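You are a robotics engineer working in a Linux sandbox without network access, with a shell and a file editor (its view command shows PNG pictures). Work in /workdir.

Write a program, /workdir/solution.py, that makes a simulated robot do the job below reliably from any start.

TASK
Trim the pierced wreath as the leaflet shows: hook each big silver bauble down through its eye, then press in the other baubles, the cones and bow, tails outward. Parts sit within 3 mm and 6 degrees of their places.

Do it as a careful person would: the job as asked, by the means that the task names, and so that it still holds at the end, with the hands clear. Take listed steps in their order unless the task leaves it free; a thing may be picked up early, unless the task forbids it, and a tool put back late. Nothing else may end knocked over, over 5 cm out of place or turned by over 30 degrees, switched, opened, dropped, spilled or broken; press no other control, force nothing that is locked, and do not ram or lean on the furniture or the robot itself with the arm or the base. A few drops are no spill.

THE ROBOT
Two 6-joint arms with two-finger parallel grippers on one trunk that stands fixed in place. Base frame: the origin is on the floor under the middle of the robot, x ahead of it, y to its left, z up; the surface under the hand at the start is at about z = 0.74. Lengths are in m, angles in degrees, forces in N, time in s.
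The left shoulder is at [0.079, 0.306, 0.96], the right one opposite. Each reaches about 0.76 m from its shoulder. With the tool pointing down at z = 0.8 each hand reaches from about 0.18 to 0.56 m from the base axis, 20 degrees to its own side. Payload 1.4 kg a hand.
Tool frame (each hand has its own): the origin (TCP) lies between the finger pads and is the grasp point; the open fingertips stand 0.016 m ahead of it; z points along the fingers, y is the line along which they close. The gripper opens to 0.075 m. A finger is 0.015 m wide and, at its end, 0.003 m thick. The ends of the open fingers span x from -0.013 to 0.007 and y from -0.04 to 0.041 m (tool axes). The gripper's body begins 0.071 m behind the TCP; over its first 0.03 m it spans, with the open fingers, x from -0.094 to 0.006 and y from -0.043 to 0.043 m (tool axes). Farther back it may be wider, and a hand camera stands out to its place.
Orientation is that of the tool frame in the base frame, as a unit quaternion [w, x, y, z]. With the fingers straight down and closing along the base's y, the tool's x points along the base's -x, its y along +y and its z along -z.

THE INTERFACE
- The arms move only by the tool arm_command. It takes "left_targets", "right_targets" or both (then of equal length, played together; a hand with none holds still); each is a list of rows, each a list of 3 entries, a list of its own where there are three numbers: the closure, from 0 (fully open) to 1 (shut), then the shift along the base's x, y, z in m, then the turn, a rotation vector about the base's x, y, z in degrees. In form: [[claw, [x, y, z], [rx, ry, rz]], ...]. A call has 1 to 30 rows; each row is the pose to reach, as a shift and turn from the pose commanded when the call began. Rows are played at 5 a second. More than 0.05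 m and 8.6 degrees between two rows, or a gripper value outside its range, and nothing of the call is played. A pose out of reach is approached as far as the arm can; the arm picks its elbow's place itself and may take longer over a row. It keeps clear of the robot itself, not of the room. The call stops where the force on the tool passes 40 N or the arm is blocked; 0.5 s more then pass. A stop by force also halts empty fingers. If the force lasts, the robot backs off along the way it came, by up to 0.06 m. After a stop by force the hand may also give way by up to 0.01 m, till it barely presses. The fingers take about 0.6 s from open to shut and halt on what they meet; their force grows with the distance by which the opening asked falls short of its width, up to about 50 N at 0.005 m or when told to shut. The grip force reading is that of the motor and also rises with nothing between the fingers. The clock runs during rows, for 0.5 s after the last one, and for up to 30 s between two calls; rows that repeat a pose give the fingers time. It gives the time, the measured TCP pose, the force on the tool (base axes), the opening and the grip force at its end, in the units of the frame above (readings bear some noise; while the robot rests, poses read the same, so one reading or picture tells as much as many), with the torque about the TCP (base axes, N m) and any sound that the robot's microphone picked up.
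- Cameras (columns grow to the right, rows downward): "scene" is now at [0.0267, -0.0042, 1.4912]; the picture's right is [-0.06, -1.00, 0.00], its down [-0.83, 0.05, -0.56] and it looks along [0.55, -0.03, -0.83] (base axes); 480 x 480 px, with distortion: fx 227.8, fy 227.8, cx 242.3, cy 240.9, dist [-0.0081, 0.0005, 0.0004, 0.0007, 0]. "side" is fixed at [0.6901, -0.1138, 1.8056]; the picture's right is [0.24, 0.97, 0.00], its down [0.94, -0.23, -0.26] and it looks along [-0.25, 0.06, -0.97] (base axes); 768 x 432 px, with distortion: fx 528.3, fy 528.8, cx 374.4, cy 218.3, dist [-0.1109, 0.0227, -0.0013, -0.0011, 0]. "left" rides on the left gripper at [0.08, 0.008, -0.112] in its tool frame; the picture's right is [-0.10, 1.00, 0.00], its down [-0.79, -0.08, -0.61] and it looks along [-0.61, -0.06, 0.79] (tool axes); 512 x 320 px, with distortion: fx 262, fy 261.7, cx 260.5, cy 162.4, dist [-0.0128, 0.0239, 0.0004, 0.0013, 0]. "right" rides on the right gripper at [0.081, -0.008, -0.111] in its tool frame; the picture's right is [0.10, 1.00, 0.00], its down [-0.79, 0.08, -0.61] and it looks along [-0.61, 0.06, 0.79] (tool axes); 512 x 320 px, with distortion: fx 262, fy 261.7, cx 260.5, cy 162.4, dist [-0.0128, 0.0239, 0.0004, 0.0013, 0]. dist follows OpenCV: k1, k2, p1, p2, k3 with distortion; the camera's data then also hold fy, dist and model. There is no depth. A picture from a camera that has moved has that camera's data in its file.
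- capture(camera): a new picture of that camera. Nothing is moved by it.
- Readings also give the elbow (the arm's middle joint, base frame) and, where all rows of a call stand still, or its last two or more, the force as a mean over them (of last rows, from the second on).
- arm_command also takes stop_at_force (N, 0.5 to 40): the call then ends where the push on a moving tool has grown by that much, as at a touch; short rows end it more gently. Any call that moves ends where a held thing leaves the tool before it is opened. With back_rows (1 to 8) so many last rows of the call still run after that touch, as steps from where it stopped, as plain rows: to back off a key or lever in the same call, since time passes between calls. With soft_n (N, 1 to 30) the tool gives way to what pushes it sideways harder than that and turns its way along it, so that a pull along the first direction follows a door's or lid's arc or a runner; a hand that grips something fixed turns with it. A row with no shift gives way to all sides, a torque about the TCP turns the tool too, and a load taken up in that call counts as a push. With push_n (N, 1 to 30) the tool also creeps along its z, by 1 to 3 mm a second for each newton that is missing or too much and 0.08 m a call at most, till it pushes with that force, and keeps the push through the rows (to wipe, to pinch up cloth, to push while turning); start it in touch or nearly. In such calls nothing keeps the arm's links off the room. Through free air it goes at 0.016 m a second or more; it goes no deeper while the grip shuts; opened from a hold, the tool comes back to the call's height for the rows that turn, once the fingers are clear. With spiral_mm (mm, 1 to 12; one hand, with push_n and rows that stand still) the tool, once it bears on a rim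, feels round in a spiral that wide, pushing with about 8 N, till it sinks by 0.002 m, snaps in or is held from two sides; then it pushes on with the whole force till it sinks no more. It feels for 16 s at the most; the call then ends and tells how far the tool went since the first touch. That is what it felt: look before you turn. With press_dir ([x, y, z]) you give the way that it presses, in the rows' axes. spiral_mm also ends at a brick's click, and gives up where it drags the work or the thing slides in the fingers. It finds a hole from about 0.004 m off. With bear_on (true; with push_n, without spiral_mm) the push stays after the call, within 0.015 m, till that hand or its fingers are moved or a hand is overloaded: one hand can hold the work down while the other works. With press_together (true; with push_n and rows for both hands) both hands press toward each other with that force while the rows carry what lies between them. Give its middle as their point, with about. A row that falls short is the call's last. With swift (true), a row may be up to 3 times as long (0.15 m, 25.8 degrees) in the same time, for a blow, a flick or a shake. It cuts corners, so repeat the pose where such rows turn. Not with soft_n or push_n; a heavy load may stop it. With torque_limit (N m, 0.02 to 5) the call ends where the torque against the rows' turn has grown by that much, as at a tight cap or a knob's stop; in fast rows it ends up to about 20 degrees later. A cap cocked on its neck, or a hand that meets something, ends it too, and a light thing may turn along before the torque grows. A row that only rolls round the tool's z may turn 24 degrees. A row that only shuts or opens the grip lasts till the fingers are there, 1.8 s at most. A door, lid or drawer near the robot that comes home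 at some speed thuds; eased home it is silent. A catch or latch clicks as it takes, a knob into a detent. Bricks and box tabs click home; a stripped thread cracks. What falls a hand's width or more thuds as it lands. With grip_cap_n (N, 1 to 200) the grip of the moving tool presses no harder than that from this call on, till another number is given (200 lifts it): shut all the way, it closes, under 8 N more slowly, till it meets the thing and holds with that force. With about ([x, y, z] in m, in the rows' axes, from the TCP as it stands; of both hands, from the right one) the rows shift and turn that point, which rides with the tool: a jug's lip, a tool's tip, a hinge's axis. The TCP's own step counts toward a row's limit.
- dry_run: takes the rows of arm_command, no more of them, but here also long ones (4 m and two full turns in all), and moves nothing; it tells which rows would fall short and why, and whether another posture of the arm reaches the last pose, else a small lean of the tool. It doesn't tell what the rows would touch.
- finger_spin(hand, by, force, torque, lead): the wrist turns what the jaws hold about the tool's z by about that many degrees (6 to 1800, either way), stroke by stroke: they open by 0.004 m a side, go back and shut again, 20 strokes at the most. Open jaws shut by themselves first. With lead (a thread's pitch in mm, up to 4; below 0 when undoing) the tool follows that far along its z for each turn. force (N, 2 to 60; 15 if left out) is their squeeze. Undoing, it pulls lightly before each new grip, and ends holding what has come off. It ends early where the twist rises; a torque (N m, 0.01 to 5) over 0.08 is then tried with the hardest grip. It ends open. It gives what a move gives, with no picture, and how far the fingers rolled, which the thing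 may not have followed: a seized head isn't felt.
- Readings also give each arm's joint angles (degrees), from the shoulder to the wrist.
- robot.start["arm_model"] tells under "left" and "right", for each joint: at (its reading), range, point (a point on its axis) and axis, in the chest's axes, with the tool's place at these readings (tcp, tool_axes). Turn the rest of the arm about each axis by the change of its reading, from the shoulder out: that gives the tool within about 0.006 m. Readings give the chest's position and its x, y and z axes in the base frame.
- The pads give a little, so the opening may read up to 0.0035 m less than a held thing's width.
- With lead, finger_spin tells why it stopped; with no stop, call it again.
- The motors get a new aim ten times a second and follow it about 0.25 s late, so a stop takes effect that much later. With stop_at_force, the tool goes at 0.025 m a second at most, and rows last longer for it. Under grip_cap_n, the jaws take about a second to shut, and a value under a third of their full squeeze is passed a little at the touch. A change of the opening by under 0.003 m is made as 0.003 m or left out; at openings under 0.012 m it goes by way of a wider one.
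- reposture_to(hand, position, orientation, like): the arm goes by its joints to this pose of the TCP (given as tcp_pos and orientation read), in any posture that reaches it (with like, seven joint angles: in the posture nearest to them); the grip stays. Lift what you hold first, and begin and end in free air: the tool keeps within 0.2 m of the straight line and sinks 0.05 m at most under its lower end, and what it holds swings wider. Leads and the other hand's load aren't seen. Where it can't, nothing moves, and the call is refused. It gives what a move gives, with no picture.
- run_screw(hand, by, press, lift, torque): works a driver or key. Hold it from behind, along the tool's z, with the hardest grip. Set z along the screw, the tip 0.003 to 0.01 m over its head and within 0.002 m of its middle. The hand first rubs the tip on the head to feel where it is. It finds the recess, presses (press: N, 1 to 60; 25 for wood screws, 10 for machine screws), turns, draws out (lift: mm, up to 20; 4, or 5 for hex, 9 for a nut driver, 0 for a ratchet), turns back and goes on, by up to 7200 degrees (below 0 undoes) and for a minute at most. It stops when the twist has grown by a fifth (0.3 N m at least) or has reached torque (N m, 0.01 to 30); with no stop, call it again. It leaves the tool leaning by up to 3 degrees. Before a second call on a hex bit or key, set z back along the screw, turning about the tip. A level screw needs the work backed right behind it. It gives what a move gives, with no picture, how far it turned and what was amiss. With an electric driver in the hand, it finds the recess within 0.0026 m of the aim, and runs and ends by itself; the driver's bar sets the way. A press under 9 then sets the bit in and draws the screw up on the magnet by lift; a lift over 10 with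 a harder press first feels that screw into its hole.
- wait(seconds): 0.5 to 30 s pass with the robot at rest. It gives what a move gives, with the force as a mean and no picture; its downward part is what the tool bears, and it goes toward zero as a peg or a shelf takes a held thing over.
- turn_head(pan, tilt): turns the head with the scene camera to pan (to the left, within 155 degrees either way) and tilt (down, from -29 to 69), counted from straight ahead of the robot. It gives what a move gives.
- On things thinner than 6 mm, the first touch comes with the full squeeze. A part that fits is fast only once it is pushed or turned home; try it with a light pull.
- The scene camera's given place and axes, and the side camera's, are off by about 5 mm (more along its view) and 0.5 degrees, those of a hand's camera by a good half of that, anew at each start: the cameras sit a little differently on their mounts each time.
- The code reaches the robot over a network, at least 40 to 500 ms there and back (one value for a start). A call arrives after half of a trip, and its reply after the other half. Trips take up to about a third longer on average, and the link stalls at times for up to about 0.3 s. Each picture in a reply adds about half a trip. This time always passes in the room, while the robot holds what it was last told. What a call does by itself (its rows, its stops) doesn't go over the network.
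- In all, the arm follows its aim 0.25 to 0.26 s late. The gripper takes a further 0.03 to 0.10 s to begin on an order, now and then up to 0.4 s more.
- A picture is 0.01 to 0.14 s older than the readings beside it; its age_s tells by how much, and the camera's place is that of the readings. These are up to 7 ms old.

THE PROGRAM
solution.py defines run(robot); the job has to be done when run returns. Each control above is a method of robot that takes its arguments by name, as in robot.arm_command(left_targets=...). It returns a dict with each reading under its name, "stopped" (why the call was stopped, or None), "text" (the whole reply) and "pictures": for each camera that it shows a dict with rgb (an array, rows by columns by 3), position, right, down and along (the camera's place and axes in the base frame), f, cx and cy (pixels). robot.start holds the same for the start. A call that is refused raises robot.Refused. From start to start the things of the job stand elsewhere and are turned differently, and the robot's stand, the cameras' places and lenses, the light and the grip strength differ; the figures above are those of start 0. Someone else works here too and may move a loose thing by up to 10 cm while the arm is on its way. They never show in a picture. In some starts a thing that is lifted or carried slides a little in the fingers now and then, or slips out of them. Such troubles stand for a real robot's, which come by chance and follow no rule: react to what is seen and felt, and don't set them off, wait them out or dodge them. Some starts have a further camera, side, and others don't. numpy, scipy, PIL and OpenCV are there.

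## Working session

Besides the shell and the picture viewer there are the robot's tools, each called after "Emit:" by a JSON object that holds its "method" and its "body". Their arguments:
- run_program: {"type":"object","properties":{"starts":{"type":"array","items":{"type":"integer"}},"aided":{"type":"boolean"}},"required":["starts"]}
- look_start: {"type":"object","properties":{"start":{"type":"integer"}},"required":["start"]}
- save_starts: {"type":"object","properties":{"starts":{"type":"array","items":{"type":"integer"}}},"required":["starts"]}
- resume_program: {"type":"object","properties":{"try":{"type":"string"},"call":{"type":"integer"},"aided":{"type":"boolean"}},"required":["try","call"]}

Start 0 reads:
clock: 0.0
left_tcp_pos: [0.3011, 0.3945, 0.9609]
left_orientation: [-0.011, -0.004, 1.0, 0.002]
left_wrist_force: [1.0, 0.9, -0.2]
left_ft_torque: [0.03, 0.02, 0.04]
left_finger_gap: 0.0751
left_grasp_force: 0.1
left_joint angles: [-18.1, 7.3, 0.0, 101.3, 72.4, 90.5, -17.6]
left_elbow: [0.111, 0.3169, 1.2221]
right_tcp_pos: [0.3197, -0.2308, 0.9939]
right_orientation: [0.0, -0.003, 1.0, 0.006]
right_wrist_force: [-0.6, 0.0, 0.2]
right_ft_torque: [0.03, 0.01, -0.02]
right_finger_gap: 0.0751
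right_grasp_force: 0.0
right_joint angles: [12.6, 8.4, 0.0, 92.3, 79.1, 89.3, 12.2]
right_elbow: [0.1169, -0.2871, 1.2208]
chest position: [-0.0001, 0.0002, 0.96]
chest axes: [[1.0, 0.0, 0.0], [0.0, 1.0, 0.0], [0.0, 0.0, 1.0]]
head pan, tilt: [-3.3, 56.2]
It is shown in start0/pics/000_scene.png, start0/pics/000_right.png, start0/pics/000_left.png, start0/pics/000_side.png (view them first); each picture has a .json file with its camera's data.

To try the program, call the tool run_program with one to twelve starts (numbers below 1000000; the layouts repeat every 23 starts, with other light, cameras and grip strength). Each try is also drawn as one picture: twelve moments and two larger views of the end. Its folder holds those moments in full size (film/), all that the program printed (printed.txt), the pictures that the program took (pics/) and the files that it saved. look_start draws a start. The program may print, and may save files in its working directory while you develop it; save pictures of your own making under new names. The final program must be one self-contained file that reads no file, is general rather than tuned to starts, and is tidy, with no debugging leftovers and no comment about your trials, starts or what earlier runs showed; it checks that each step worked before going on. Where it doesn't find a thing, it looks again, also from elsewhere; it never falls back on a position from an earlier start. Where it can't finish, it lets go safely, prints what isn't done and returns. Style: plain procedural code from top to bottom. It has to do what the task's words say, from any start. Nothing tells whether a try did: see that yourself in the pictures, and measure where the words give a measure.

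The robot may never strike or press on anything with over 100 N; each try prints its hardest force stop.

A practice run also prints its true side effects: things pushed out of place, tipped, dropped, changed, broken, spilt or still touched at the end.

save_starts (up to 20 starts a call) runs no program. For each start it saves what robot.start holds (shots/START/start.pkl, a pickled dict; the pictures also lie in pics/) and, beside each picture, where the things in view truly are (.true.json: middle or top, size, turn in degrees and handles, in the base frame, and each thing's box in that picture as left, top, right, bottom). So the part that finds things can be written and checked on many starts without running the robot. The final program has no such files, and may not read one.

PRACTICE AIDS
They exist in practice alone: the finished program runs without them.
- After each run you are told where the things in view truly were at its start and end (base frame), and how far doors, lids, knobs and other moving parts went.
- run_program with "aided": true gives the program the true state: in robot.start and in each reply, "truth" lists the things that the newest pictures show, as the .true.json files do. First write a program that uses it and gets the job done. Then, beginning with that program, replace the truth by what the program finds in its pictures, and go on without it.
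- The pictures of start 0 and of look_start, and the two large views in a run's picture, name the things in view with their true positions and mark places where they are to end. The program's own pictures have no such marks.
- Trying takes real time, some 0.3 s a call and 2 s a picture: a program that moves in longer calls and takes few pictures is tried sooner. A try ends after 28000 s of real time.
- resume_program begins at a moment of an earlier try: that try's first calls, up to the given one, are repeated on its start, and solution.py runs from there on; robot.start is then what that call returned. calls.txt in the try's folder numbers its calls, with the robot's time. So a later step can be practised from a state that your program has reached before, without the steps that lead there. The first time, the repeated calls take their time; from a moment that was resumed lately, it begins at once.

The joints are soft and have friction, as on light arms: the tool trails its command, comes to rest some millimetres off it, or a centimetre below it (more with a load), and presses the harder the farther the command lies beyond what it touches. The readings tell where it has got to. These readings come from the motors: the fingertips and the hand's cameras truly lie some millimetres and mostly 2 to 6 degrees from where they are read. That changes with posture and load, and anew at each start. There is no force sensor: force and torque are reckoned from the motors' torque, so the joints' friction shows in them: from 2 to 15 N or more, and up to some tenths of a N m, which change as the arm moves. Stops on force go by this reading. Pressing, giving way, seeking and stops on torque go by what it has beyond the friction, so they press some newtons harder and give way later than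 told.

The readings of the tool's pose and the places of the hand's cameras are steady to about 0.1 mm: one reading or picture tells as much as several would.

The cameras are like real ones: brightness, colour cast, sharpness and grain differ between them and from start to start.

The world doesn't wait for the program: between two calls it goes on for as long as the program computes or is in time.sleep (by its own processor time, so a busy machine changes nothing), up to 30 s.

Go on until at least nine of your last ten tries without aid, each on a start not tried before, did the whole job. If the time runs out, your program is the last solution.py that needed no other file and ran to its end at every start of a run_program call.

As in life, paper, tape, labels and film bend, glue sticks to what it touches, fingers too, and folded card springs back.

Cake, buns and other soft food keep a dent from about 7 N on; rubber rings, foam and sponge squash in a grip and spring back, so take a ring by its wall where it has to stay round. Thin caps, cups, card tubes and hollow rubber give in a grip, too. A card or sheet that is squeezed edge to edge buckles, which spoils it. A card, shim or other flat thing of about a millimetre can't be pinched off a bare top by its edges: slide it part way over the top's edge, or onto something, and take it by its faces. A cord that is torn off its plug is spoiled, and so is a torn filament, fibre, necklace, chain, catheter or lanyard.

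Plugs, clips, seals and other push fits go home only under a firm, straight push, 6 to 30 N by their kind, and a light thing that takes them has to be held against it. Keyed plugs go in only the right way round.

```bash
cd /workdir; ls -laR . | head -50; cat start0/pics/*.json; nproc; free -g; python3 -c "import cv2, scipy, numpy; print(cv2.__version__, scipy.__version__, numpy.__version__)"; pip list 2>/dev/null
```

```text
.:
total 16
drwxr-xr-x  4 agent agent 4096 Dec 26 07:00 .
drwxr-xr-x 22 root  root  4096 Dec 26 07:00 ..
drwxr-xr-x  2 agent agent 4096 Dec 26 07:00 pics
drwxr-xr-x  3 agent agent 4096 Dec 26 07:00 start0

./pics:
total 8
drwxr-xr-x 2 agent agent 4096 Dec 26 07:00 .
drwxr-xr-x 4 agent agent 4096 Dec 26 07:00 ..

./start0:
total 12
drwxr-xr-x 3 agent agent 4096 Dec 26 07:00 .
drwxr-xr-x 4 agent agent 4096 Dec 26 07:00 ..
drwxr-xr-x 2 agent agent 4096 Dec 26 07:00 pics

./start0/pics:
total 1356
drwxr-xr-x 2 agent agent   4096 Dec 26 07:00 .
drwxr-xr-x 3 agent agent   4096 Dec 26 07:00 ..
-rw-r--r-- 1 agent agent    276 Jan  1  1970 000_left.json
-rw-r--r-- 1 agent agent 255422 Jan  1  1970 000_left.png
-rw-r--r-- 1 agent agent    276 Jan  1  1970 000_right.json
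-rw-r--r-- 1 agent agent 264219 Jan  1  1970 000_right.png
-rw-r--r-- 1 agent agent    275 Jan  1  1970 000_scene.json
-rw-r--r-- 1 agent agent 360855 Jan  1  1970 000_scene.png
-rw-r--r-- 1 agent agent    278 Jan  1  1970 000_side.json
-rw-r--r-- 1 agent agent 474596 Jan  1  1970 000_side.png
{"position": [0.2231, 0.4012, 1.0738], "right": [0.087, 0.9962, 0.0012], "down": [0.8005, -0.0706, 0.5951], "along": [0.5929, -0.0509, -0.8036], "f": 262.0, "cx": 260.5, "cy": 162.4, "fy": 261.7, "dist": [-0.0128, 0.0239, 0.0004, 0.0013, 0], "model": "radial", "age_s": 0.134}{"position": [0.2394, -0.2407, 1.105], "right": [-0.1049, 0.9944, 0.0121], "down": [0.7864, 0.0755, 0.6132], "along": [0.6088, 0.0738, -0.7899], "f": 262.0, "cx": 260.5, "cy": 162.4, "fy": 261.7, "dist": [-0.0128, 0.0239, 0.0004, 0.0013, 0], "model": "radial", "age_s": 0.132}{"position": [0.0267, -0.0042, 1.4912], "right": [-0.0572, -0.9984, 0.0], "down": [-0.83, 0.0476, -0.5558], "along": [0.5549, -0.0318, -0.8313], "f": 227.8, "cx": 242.3, "cy": 240.9, "fy": 227.8, "dist": [-0.0081, 0.0005, 0.0004, 0.0007, 0], "model": "radial", "age_s": 0.14}{"position": [0.6901, -0.1138, 1.8056], "right": [0.2368, 0.9715, 0.0], "down": [0.9391, -0.2289, -0.2562], "along": [-0.2489, 0.0607, -0.9666], "f": 528.3, "cx": 374.4, "cy": 218.3, "fy": 528.8, "dist": [-0.1109, 0.0227, -0.0013, -0.0011, 0], "model": "radial", "age_s": 0.108}2
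               total        used        free      shared  buff/cache   available
Mem:               3           0           3           0           0           3
Swap:              0           0           0
4.12.0 1.16.1 2.3.5
```

View /workdir/start0/pics/000_scene.png

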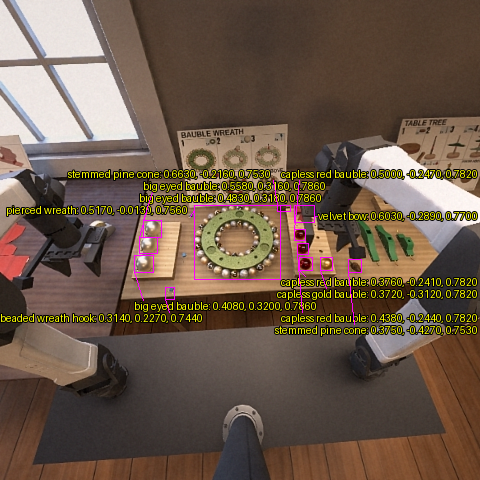

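View /workdir/start0/pics/000_right.png

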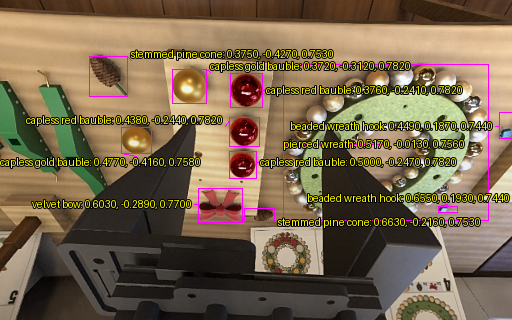

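View /workdir/start0/pics/000_left.png

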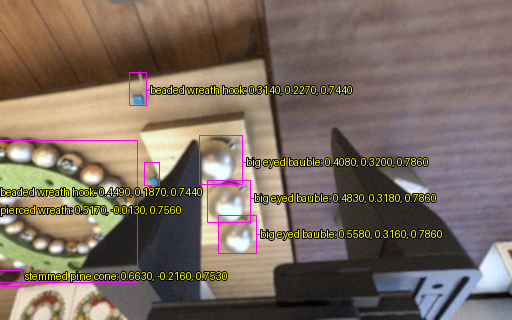

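View /workdir/start0/pics/000_side.png

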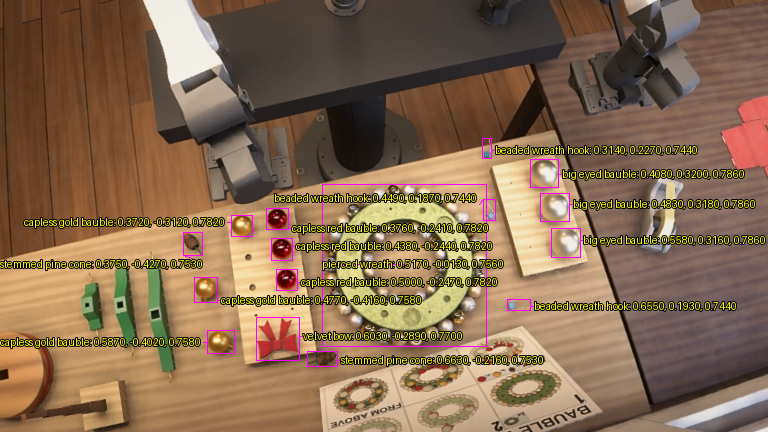

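Emit:
{"method": "save_starts", "body": {"starts": [0,1,2,3,4,5,6,7,8,9,10,11]}}

```text
shots/0: start.pkl, pics/000_scene.true.json, pics/000_right.true.json, pics/000_left.true.json, pics/000_side.true.json
shots/1: start.pkl, pics/000_scene.true.json, pics/000_right.true.json, pics/000_left.true.json, pics/000_side.true.json
shots/2: start.pkl, pics/000_scene.true.json, pics/000_right.true.json, pics/000_left.true.json, pics/000_side.true.json
shots/3: start.pkl, pics/000_scene.true.json, pics/000_right.true.json, pics/000_left.true.json, pics/000_side.true.json
shots/4: start.pkl, pics/000_scene.true.json, pics/000_right.true.json, pics/000_left.true.json, pics/000_side.true.json
shots/5: start.pkl, pics/000_scene.true.json, pics/000_right.true.json, pics/000_left.true.json, pics/000_side.true.json
shots/6: start.pkl, pics/000_scene.true.json, pics/000_right.true.json, pics/000_left.true.json, pics/000_side.true.json
shots/7: start.pkl, pics/000_scene.true.json, pics/000_right.true.json, pics/000_left.true.json, pics/000_side.true.json
shots/8: start.pkl, pics/000_scene.true.json, pics/000_right.true.json, pics/000_left.true.json, pics/000_side.true.json
shots/9: start.pkl, pics/000_scene.true.json, pics/000_right.true.json, pics/000_left.true.json, pics/000_side.true.json
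shots/10: start.pkl, pics/000_scene.true.json, pics/000_right.true.json, pics/000_left.true.json, pics/000_side.true.json
shots/11: start.pkl, pics/000_scene.true.json, pics/000_right.true.json, pics/000_left.true.json, pics/000_side.true.json
```

Emit:
{"method": "look_start", "body": {"start": 1}}

```text
clock: 0.0
left_tcp_pos: [0.2774, 0.4368, 0.9943]
left_orientation: [-0.007, -0.005, 1.0, 0.0]
left_wrist_force: [0.0, -0.1, 0.1]
left_ft_torque: [0.02, -0.02, -0.01]
left_finger_gap: 0.0751
left_grasp_force: 0.0
left_joint angles: [-27.5, 5.7, 0.0, 95.5, 79.5, 90.4, -26.9]
left_elbow: [0.101, 0.3209, 1.2229]
right_tcp_pos: [0.2986, -0.1466, 0.9639]
right_orientation: [-0.003, -0.002, 1.0, 0.005]
right_wrist_force: [-0.2, -0.7, -0.1]
right_ft_torque: [0.02, 0.03, 0.0]
right_finger_gap: 0.0751
right_grasp_force: 0.0
right_joint angles: [28.1, 10.8, 0.0, 96.4, 72.7, 89.3, 28.0]
right_elbow: [0.1212, -0.267, 1.2189]
chest position: [-0.0, -0.0001, 0.9601]
chest axes: [[1.0, 0.0, 0.0], [0.0, 1.0, 0.0], [0.0, 0.0, 1.0]]
head pan, tilt: [5.7, 66.1]
pictures: runs/002_start1/pics/000_scene.png, runs/002_start1/pics/000_right.png, runs/002_start1/pics/000_left.png, runs/002_start1/pics/000_side.png
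```

```bash
cd /workdir; ls shots/0 shots/0/pics; cat shots/0/pics/000_scene.true.json; echo; cat shots/0/pics/000_side.true.json | head -c 3000; python3 -c "
import pickle
d=pickle.load(open('shots/0/start.pkl','rb'))
for k,v in d.items():
    if k!='pictures': print(k, v)
for k,v in d['pictures'].items(): print(k,{a:(b if a!='rgb' else b.shape) for a,b in v.items()})
"
```

```text
shots/0:
pics
start.pkl

shots/0/pics:
000_left.json
000_left.png
000_left.true.json
000_right.json
000_right.png
000_right.true.json
000_scene.json
000_scene.png
000_scene.true.json
000_side.json
000_side.png
000_side.true.json
{"time_s": 0.0, "things": [{"name": "pierced wreath", "centre": [0.517, -0.013, 0.756], "size": [0.333, 0.332, 0.033], "yaw": -90.0, "tilt": 0, "foot_top_z": [0.74, 0.773], "box": [194, 205, 280, 279]}, {"name": "big eyed bauble", "centre": [0.408, 0.32, 0.786], "size": [0.057, 0.057, 0.076], "yaw": -151.0, "tilt": 114, "foot_top_z": [0.745, 0.828], "box": [134, 255, 153, 272]}, {"name": "big eyed bauble", "centre": [0.483, 0.318, 0.786], "size": [0.057, 0.057, 0.076], "yaw": -151.0, "tilt": 114, "foot_top_z": [0.745, 0.828], "box": [139, 237, 157, 253]}, {"name": "big eyed bauble", "centre": [0.558, 0.316, 0.786], "size": [0.057, 0.057, 0.076], "yaw": -151.0, "tilt": 114, "foot_top_z": [0.745, 0.828], "box": [143, 220, 161, 237]}, {"name": "beaded wreath hook", "centre": [0.449, 0.187, 0.744], "size": [0.014, 0.017, 0.044], "yaw": 105.0, "tilt": 90, "foot_top_z": [0.733, 0.755]}, {"name": "capless red bauble", "centre": [0.376, -0.241, 0.782], "size": [0.042, 0.042, 0.053], "yaw": -93.0, "tilt": 0, "foot_top_z": [0.756, 0.809], "box": [299, 257, 312, 270]}, {"name": "capless gold bauble", "centre": [0.372, -0.312, 0.782], "size": [0.042, 0.042, 0.053], "yaw": -93.0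, "tilt": 0, "foot_top_z": [0.756, 0.809], "box": [320, 257, 332, 270]}, {"name": "beaded wreath hook", "centre": [0.655, 0.193, 0.744], "size": [0.014, 0.017, 0.044], "yaw": -2.0, "tilt": 90, "foot_top_z": [0.733, 0.755]}, {"name": "capless red bauble", "centre": [0.438, -0.244, 0.782], "size": [0.042, 0.042, 0.053], "yaw": -93.0, "tilt": 0, "foot_top_z": [0.756, 0.809], "box": [297, 243, 308, 254]}, {"name": "capless gold bauble", "centre": [0.477, -0.416, 0.758], "size": [0.042, 0.042, 0.053], "yaw": -30.0, "tilt": 58, "foot_top_z": [0.726, 0.79]}, {"name": "beaded wreath hook", "centre": [0.314, 0.227, 0.744], "size": [0.014, 0.017, 0.044], "yaw": 78.0, "tilt": 90, "foot_top_z": [0.733, 0.755], "box": [165, 287, 174, 299]}, {"name": "capless red bauble", "centre": [0.5, -0.247, 0.782], "size": [0.042, 0.042, 0.053], "yaw": -93.0, "tilt": 0, "foot_top_z": [0.756, 0.809], "box": [294, 229, 305, 240]}, {"name": "capless gold bauble", "centre": [0.587, -0.402, 0.758], "size": [0.042, 0.042, 0.053], "yaw": 52.0, "tilt": 58, "foot_top_z": [0.726, 0.79]}, {"name": "stemmed pine cone", "centre": [0.375, -0.427, 0.753], "size": [0.027, 0.026, 0.06], "yaw": -61.0, "tilt": 90, "foot_top_z": [0.74, 0.766], "box": [348, 259, 361, 272]}, {"name": "stemmed pine cone", "centre": [0.663, -0.216, 0.753], "size": [0.027, 0.026, 0.06], "yaw": -175.0, "tilt": 90, "foot_top_z": [0.74, 0.766], "box": [277, 205, 290, 211]}, {"name": "velvet bow", "centre": [0.603, -0.289, 0.77], "size": [0.078, 0.073, 0.045], "yaw": -93.0, "tilt": 0, "foot_top_z": [0.748, 0.793], "box": [294, 205, 314, 222]}]}
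{"time_s": 0.0, "things": [{"name": "pierced wreath", "centre": [0.517, -0.013, 0.756], "size": [0.333, 0.332, 0.033], "yaw": -90.0, "tilt": 0, "foot_top_z": [0.74, 0.773], "box": [322, 184, 486, 346]}, {"name": "big eyed bauble", "centre": [0.408, 0.32, 0.786], "size": [0.057, 0.057, 0.076], "yaw": -151.0, "tilt": 114, "foot_top_z": [0.745, 0.828], "box": [530, 159, 558, 187]}, {"name": "big eyed bauble", "centre": [0.483, 0.318, 0.786], "size": [0.057, 0.057, 0.076], "yaw": -151.0, "tilt": 114, "foot_top_z": [0.745, 0.828], "box": [540, 193, 569, 221]}, {"name": "big eyed bauble", "centre": [0.558, 0.316, 0.786], "size": [0.057, 0.057, 0.076], "yaw": -151.0, "tilt": 114, "foot_top_z": [0.745, 0.828], "box": [551, 228, 580, 257]}, {"name": "beaded wreath hook", "centre": [0.449, 0.187, 0.744], "size": [0.014, 0.017, 0.044], "yaw": 105.0, "tilt": 90, "foot_top_z": [0.733, 0.755], "box": [483, 199, 495, 220]}, {"name": "capless red bauble", "centre": [0.376, -0.241, 0.782], "size": [0.042, 0.042, 0.053], "yaw": -93.0, "tilt": 0, "foot_top_z": [0.756, 0.809], "box": [266, 208, 288, 229]}, {"name": "capless gold bauble", "centre": [0.372, -0.312, 0.782], "size": [0.042, 0.042, 0.053], "yaw": -93.0, "tilt": 0, "foot_top_z": [0.756, 0.809], "box": [231, 215, 252, 236]}, {"name": "beaded wreath hook", "centre": [0.655, 0.193, 0.744], "size": [0.014, 0.017, 0.044], "yaw": -2.0, "tilt": 90, "foot_top_z": [0.733, 0.755], "box": [507, 299, 530, 310]}, {"name": "capless red bauble", "centre": [0.438, -0.244, 0.782], "size": [0.042, 0.042, 0.053], "yaw": -93.0, "tilt": 0, "foot_top_z": [0.756, 0.809], "box": [271, 238, 292, 260]}, {"name": "capless gold bauble", "centre": [0.477, -0.416, 0.758], "size": [0.042, 0.042, 0.053], "yaw": -30.0, "tilt": 58, "foot_top_z": [0.726, 0.79], "box":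 [194, 277, 217, 302]}, {"name": "beaded wreath hook", "centre": [0.314, 0.227, 0.744], "size": [0.014, 0.017, 0.044], "yaw": 78.0, "tilt": 90, "foot_top_z": [0.733, 0.755], "box": [482, 138, 491, 158]}, {"name": "capless red bauble", "centre": [0.5, -0.247, 0.782], "size": [0.042, 0.042, 0.053], "yaw": -93.0, "tilt": 0, "foot_top_z": [0.756, 0.809], "box": [276, 269, 297, 290]}, {"name": "capless gold bauble", "centre": [0.587, -0.402, 0.758], "size": [0.042, 0.042, 0.053], "yaw": 52.0, "tilt": 58, "foot_top_z": [0.726, 0.79], "box": [207, 330, 234, 353]}, {"name": "stemmed pine cone", "centre": [0.375, -0.427, 0.753], "size": [0.027, 0.026, 0.06], "yaw": -61.0, "tilt": 90, "foot_top_z": [0.74, 0.766], "box": [183, 232, 202, 255]}, {"name": "stemmed pine cone", "centre": [0.663, -0.216, 0.753], "size": [0.027, 0.026, 0.06], "yaw": -175.0, "tilt": 90, "foot_top_z": [0.74, 0.766], "box": [307, 351, 337, 366]}, {"name": "velvet bow", "centre": [0.603, -0.289, 0.77], "size": [0.078, 0.073, 0.045], "yaw": -93.0, "tilt": 0, "foot_top_z": [0.748, 0.793], "box": [256, 317, 299, 360]}]}stopped None
text clock: 0.0
left_tcp_pos: [0.3011, 0.3945, 0.9609]
left_orientation: [-0.011, -0.004, 1.0, 0.002]
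left_wrist_force: [1.0, 0.9, -0.2]
left_ft_torque: [0.03, 0.02, 0.04]
left_finger_gap: 0.0751
left_grasp_force: 0.1
left_joint angles: [-18.1, 7.3, 0.0, 101.3, 72.4, 90.5, -17.6]
left_elbow: [0.111, 0.3169, 1.2221]
right_tcp_pos: [0.3197, -0.2308, 0.9939]
right_orientation: [0.0, -0.003, 1.0, 0.006]
right_wrist_force: [-0.6, 0.0, 0.2]
right_ft_torque: [0.03, 0.01, -0.02]
right_finger_gap: 0.0751
right_grasp_force: 0.0
right_joint angles: [12.6, 8.4, 0.0, 92.3, 79.1, 89.3, 12.2]
right_elbow: [0.1169, -0.2871, 1.2208]
chest position: [-0.0001, 0.0002, 0.96]
chest axes: [[1.0, 0.0, 0.0], [0.0, 1.0, 0.0], [0.0, 0.0, 1.0]]
head pan, tilt: [-3.3, 56.2]
clock 0.0
left_tcp_pos [0.3011, 0.3945, 0.9609]
left_orientation [-0.011, -0.004, 1.0, 0.002]
left_wrist_force [1.0, 0.9, -0.2]
left_ft_torque [0.03, 0.02, 0.04]
left_finger_gap 0.0751
left_grasp_force 0.1
left_joint angles [-18.1, 7.3, 0.0, 101.3, 72.4, 90.5, -17.6]
left_elbow [0.111, 0.3169, 1.2221]
right_tcp_pos [0.3197, -0.2308, 0.9939]
right_orientation [0.0, -0.003, 1.0, 0.006]
right_wrist_force [-0.6, 0.0, 0.2]
right_ft_torque [0.03, 0.01, -0.02]
right_finger_gap 0.0751
right_grasp_force 0.0
right_joint angles [12.6, 8.4, 0.0, 92.3, 79.1, 89.3, 12.2]
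right_elbow [0.1169, -0.2871, 1.2208]
chest position [-0.0001, 0.0002, 0.96]
chest axes [[1.0, 0.0, 0.0], [0.0, 1.0, 0.0], [0.0, 0.0, 1.0]]
head pan, tilt [-3.3, 56.2]
arm_model {'left': {'at': [-18.11, 7.32, 0.0, 101.34, 72.4, 90.55, -17.56], 'range': [[-148.0, 173.0], [-88.0, 118.0], [0.0, 0.0], [2.0, 175.0], [-88.0, 88.0], [2.0, 178.0], [-118.0, 118.0]], 'point': [[0.06, 0.3, -0.0409], [0.079, 0.3062, 0.0], [0.079, 0.3062, 0.0], [0.111, 0.3166, 0.2619], [0.3498, 0.3948, 0.2403], [0.3861, 0.4066, 0.1656], [0.3478, 0.3945, 0.131]], 'axis': [[0.0, 0.0, -1.0], [-0.3108, 0.9505, 0.0], [0.0, 0.0, 0.0], [-0.3108, 0.9505, 0.0], [-0.3108, 0.9505, 0.0], [0.9503, 0.3108, -0.0185], [0.0206, -0.0033, 0.9998]], 'slides': [False, False, False, False, False, False, False], 'tcp': [0.3011, 0.3945, 0.001], 'tool_axes': [[-0.9997, -0.0095, 0.0205], [-0.0094, 1.0, 0.0035], [-0.0206, 0.0033, -0.9998]]}, 'right': {'at': [12.56, 8.44, 0.0, 92.31, 79.07, 89.34, 12.19], 'range': [[-148.0, 173.0], [-88.0, 118.0], [0.0, 0.0], [2.0, 175.0], [-88.0, 88.0], [2.0, 178.0], [-118.0, 118.0]], 'point': [[0.06, -0.3, -0.0409], [0.0795, -0.2956, 0.0], [0.0795, -0.2956, 0.0], [0.1174, -0.2872, 0.2611], [0.3632, -0.2324, 0.2744], [0.402, -0.2238, 0.2005], [0.3635, -0.232, 0.1651]], 'axis': [[0.0, 0.0, 1.0], [-0.2174, 0.9761, 0.0], [0.0, 0.0, 0.0], [-0.2174, 0.9761, 0.0], [-0.2174, 0.9761, 0.0], [-0.9761, -0.2174, -0.003], [0.0004, 0.012, -0.9999]], 'slides': [False, False, False, False, False, False, False], 'tcp': [0.3195, -0.2307, 0.034], 'tool_axes': [[-1.0, -0.0064, -0.0005], [-0.0064, 0.9999, 0.012], [0.0004, 0.012, -0.9999]]}}
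scene {'position': array([ 0.0267, -0.0042,  1.4912]), 'right': array([-0.0572, -0.9984,  0.    ]), 'down': array([-0.83  ,  0.0476, -0.5558]), 'along': array([ 0.5549, -0.0318, -0.8313]), 'f': 227.8, 'cx': 242.3, 'cy': 240.9, 'fy': 227.8, 'dist': array([-0.0081,  0.0005,  0.0004,  0.0007,  0.    ]), 'model': 'radial', 'age_s': 0.14, 'rgb': (480, 480, 3)}
right {'position': array([ 0.2394, -0.2407,  1.105 ]), 'right': array([-0.1049,  0.9944,  0.0121]), 'down': array([0.7864, 0.0755, 0.6132]), 'along': array([ 0.6088,  0.0738, -0.7899]), 'f': 262.0, 'cx': 260.5, 'cy': 162.4, 'fy': 261.7, 'dist': array([-0.0128,  0.0239,  0.0004,  0.0013,  0.    ]), 'model': 'radial', 'age_s': 0.132, 'rgb': (320, 512, 3)}
left {'position': array([0.2231, 0.4012, 1.0738]), 'right': array([0.087 , 0.9962, 0.0012]), 'down': array([ 0.8005, -0.0706,  0.5951]), 'along': array([ 0.5929, -0.0509, -0.8036]), 'f': 262.0, 'cx': 260.5, 'cy': 162.4, 'fy': 261.7, 'dist': array([-0.0128,  0.0239,  0.0004,  0.0013,  0.    ]), 'model': 'radial', 'age_s': 0.134, 'rgb': (320, 512, 3)}
side {'position': array([ 0.6901, -0.1138,  1.8056]), 'right': array([0.2368, 0.9715, 0.    ]), 'down': array([ 0.9391, -0.2289, -0.2562]), 'along': array([-0.2489,  0.0607, -0.9666]), 'f': 528.3, 'cx': 374.4, 'cy': 218.3, 'fy': 528.8, 'dist': array([-0.1109,  0.0227, -0.0013, -0.0011,  0.    ]), 'model': 'radial', 'age_s': 0.108, 'rgb': (432, 768, 3)}
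```

View /workdir/runs/002_start1/pics/000_scene.png

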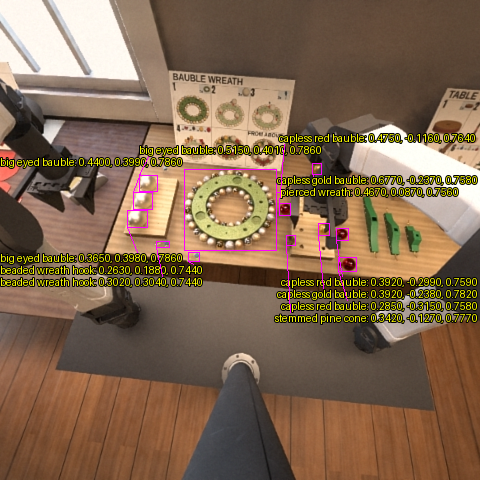

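View /workdir/runs/002_start1/pics/000_side.png

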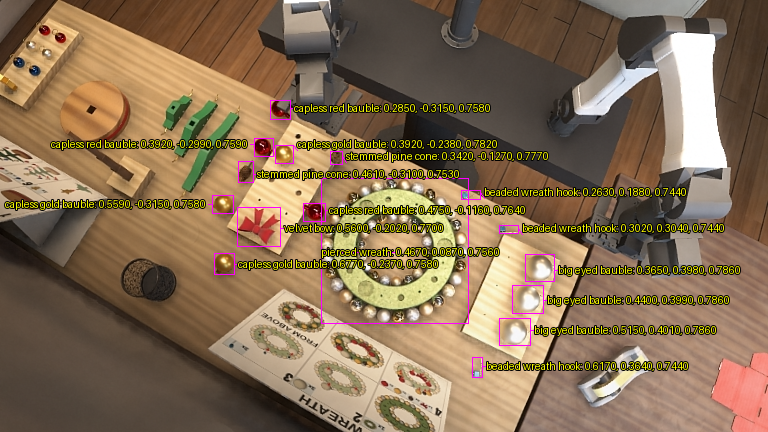

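Emit:
{"method": "save_starts", "body": {"starts": [12,13,14,15,16,17,18,19,20,21,22]}}

```text
shots/12: start.pkl, pics/000_scene.true.json, pics/000_right.true.json, pics/000_left.true.json, pics/000_side.true.json
shots/13: start.pkl, pics/000_scene.true.json, pics/000_right.true.json, pics/000_left.true.json, pics/000_side.true.json
shots/14: start.pkl, pics/000_scene.true.json, pics/000_right.true.json, pics/000_left.true.json, pics/000_side.true.json
shots/15: start.pkl, pics/000_scene.true.json, pics/000_right.true.json, pics/000_left.true.json, pics/000_side.true.json
shots/16: start.pkl, pics/000_scene.true.json, pics/000_right.true.json, pics/000_left.true.json, pics/000_side.true.json
shots/17: start.pkl, pics/000_scene.true.json, pics/000_right.true.json, pics/000_left.true.json, pics/000_side.true.json
shots/18: start.pkl, pics/000_scene.true.json, pics/000_right.true.json, pics/000_left.true.json, pics/000_side.true.json
shots/19: start.pkl, pics/000_scene.true.json, pics/000_right.true.json, pics/000_left.true.json, pics/000_side.true.json
shots/20: start.pkl, pics/000_scene.true.json, pics/000_right.true.json, pics/000_left.true.json, pics/000_side.true.json
shots/21: start.pkl, pics/000_scene.true.json, pics/000_right.true.json, pics/000_left.true.json, pics/000_side.true.json
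shots/22: start.pkl, pics/000_scene.true.json, pics/000_right.true.json, pics/000_left.true.json, pics/000_side.true.json
```

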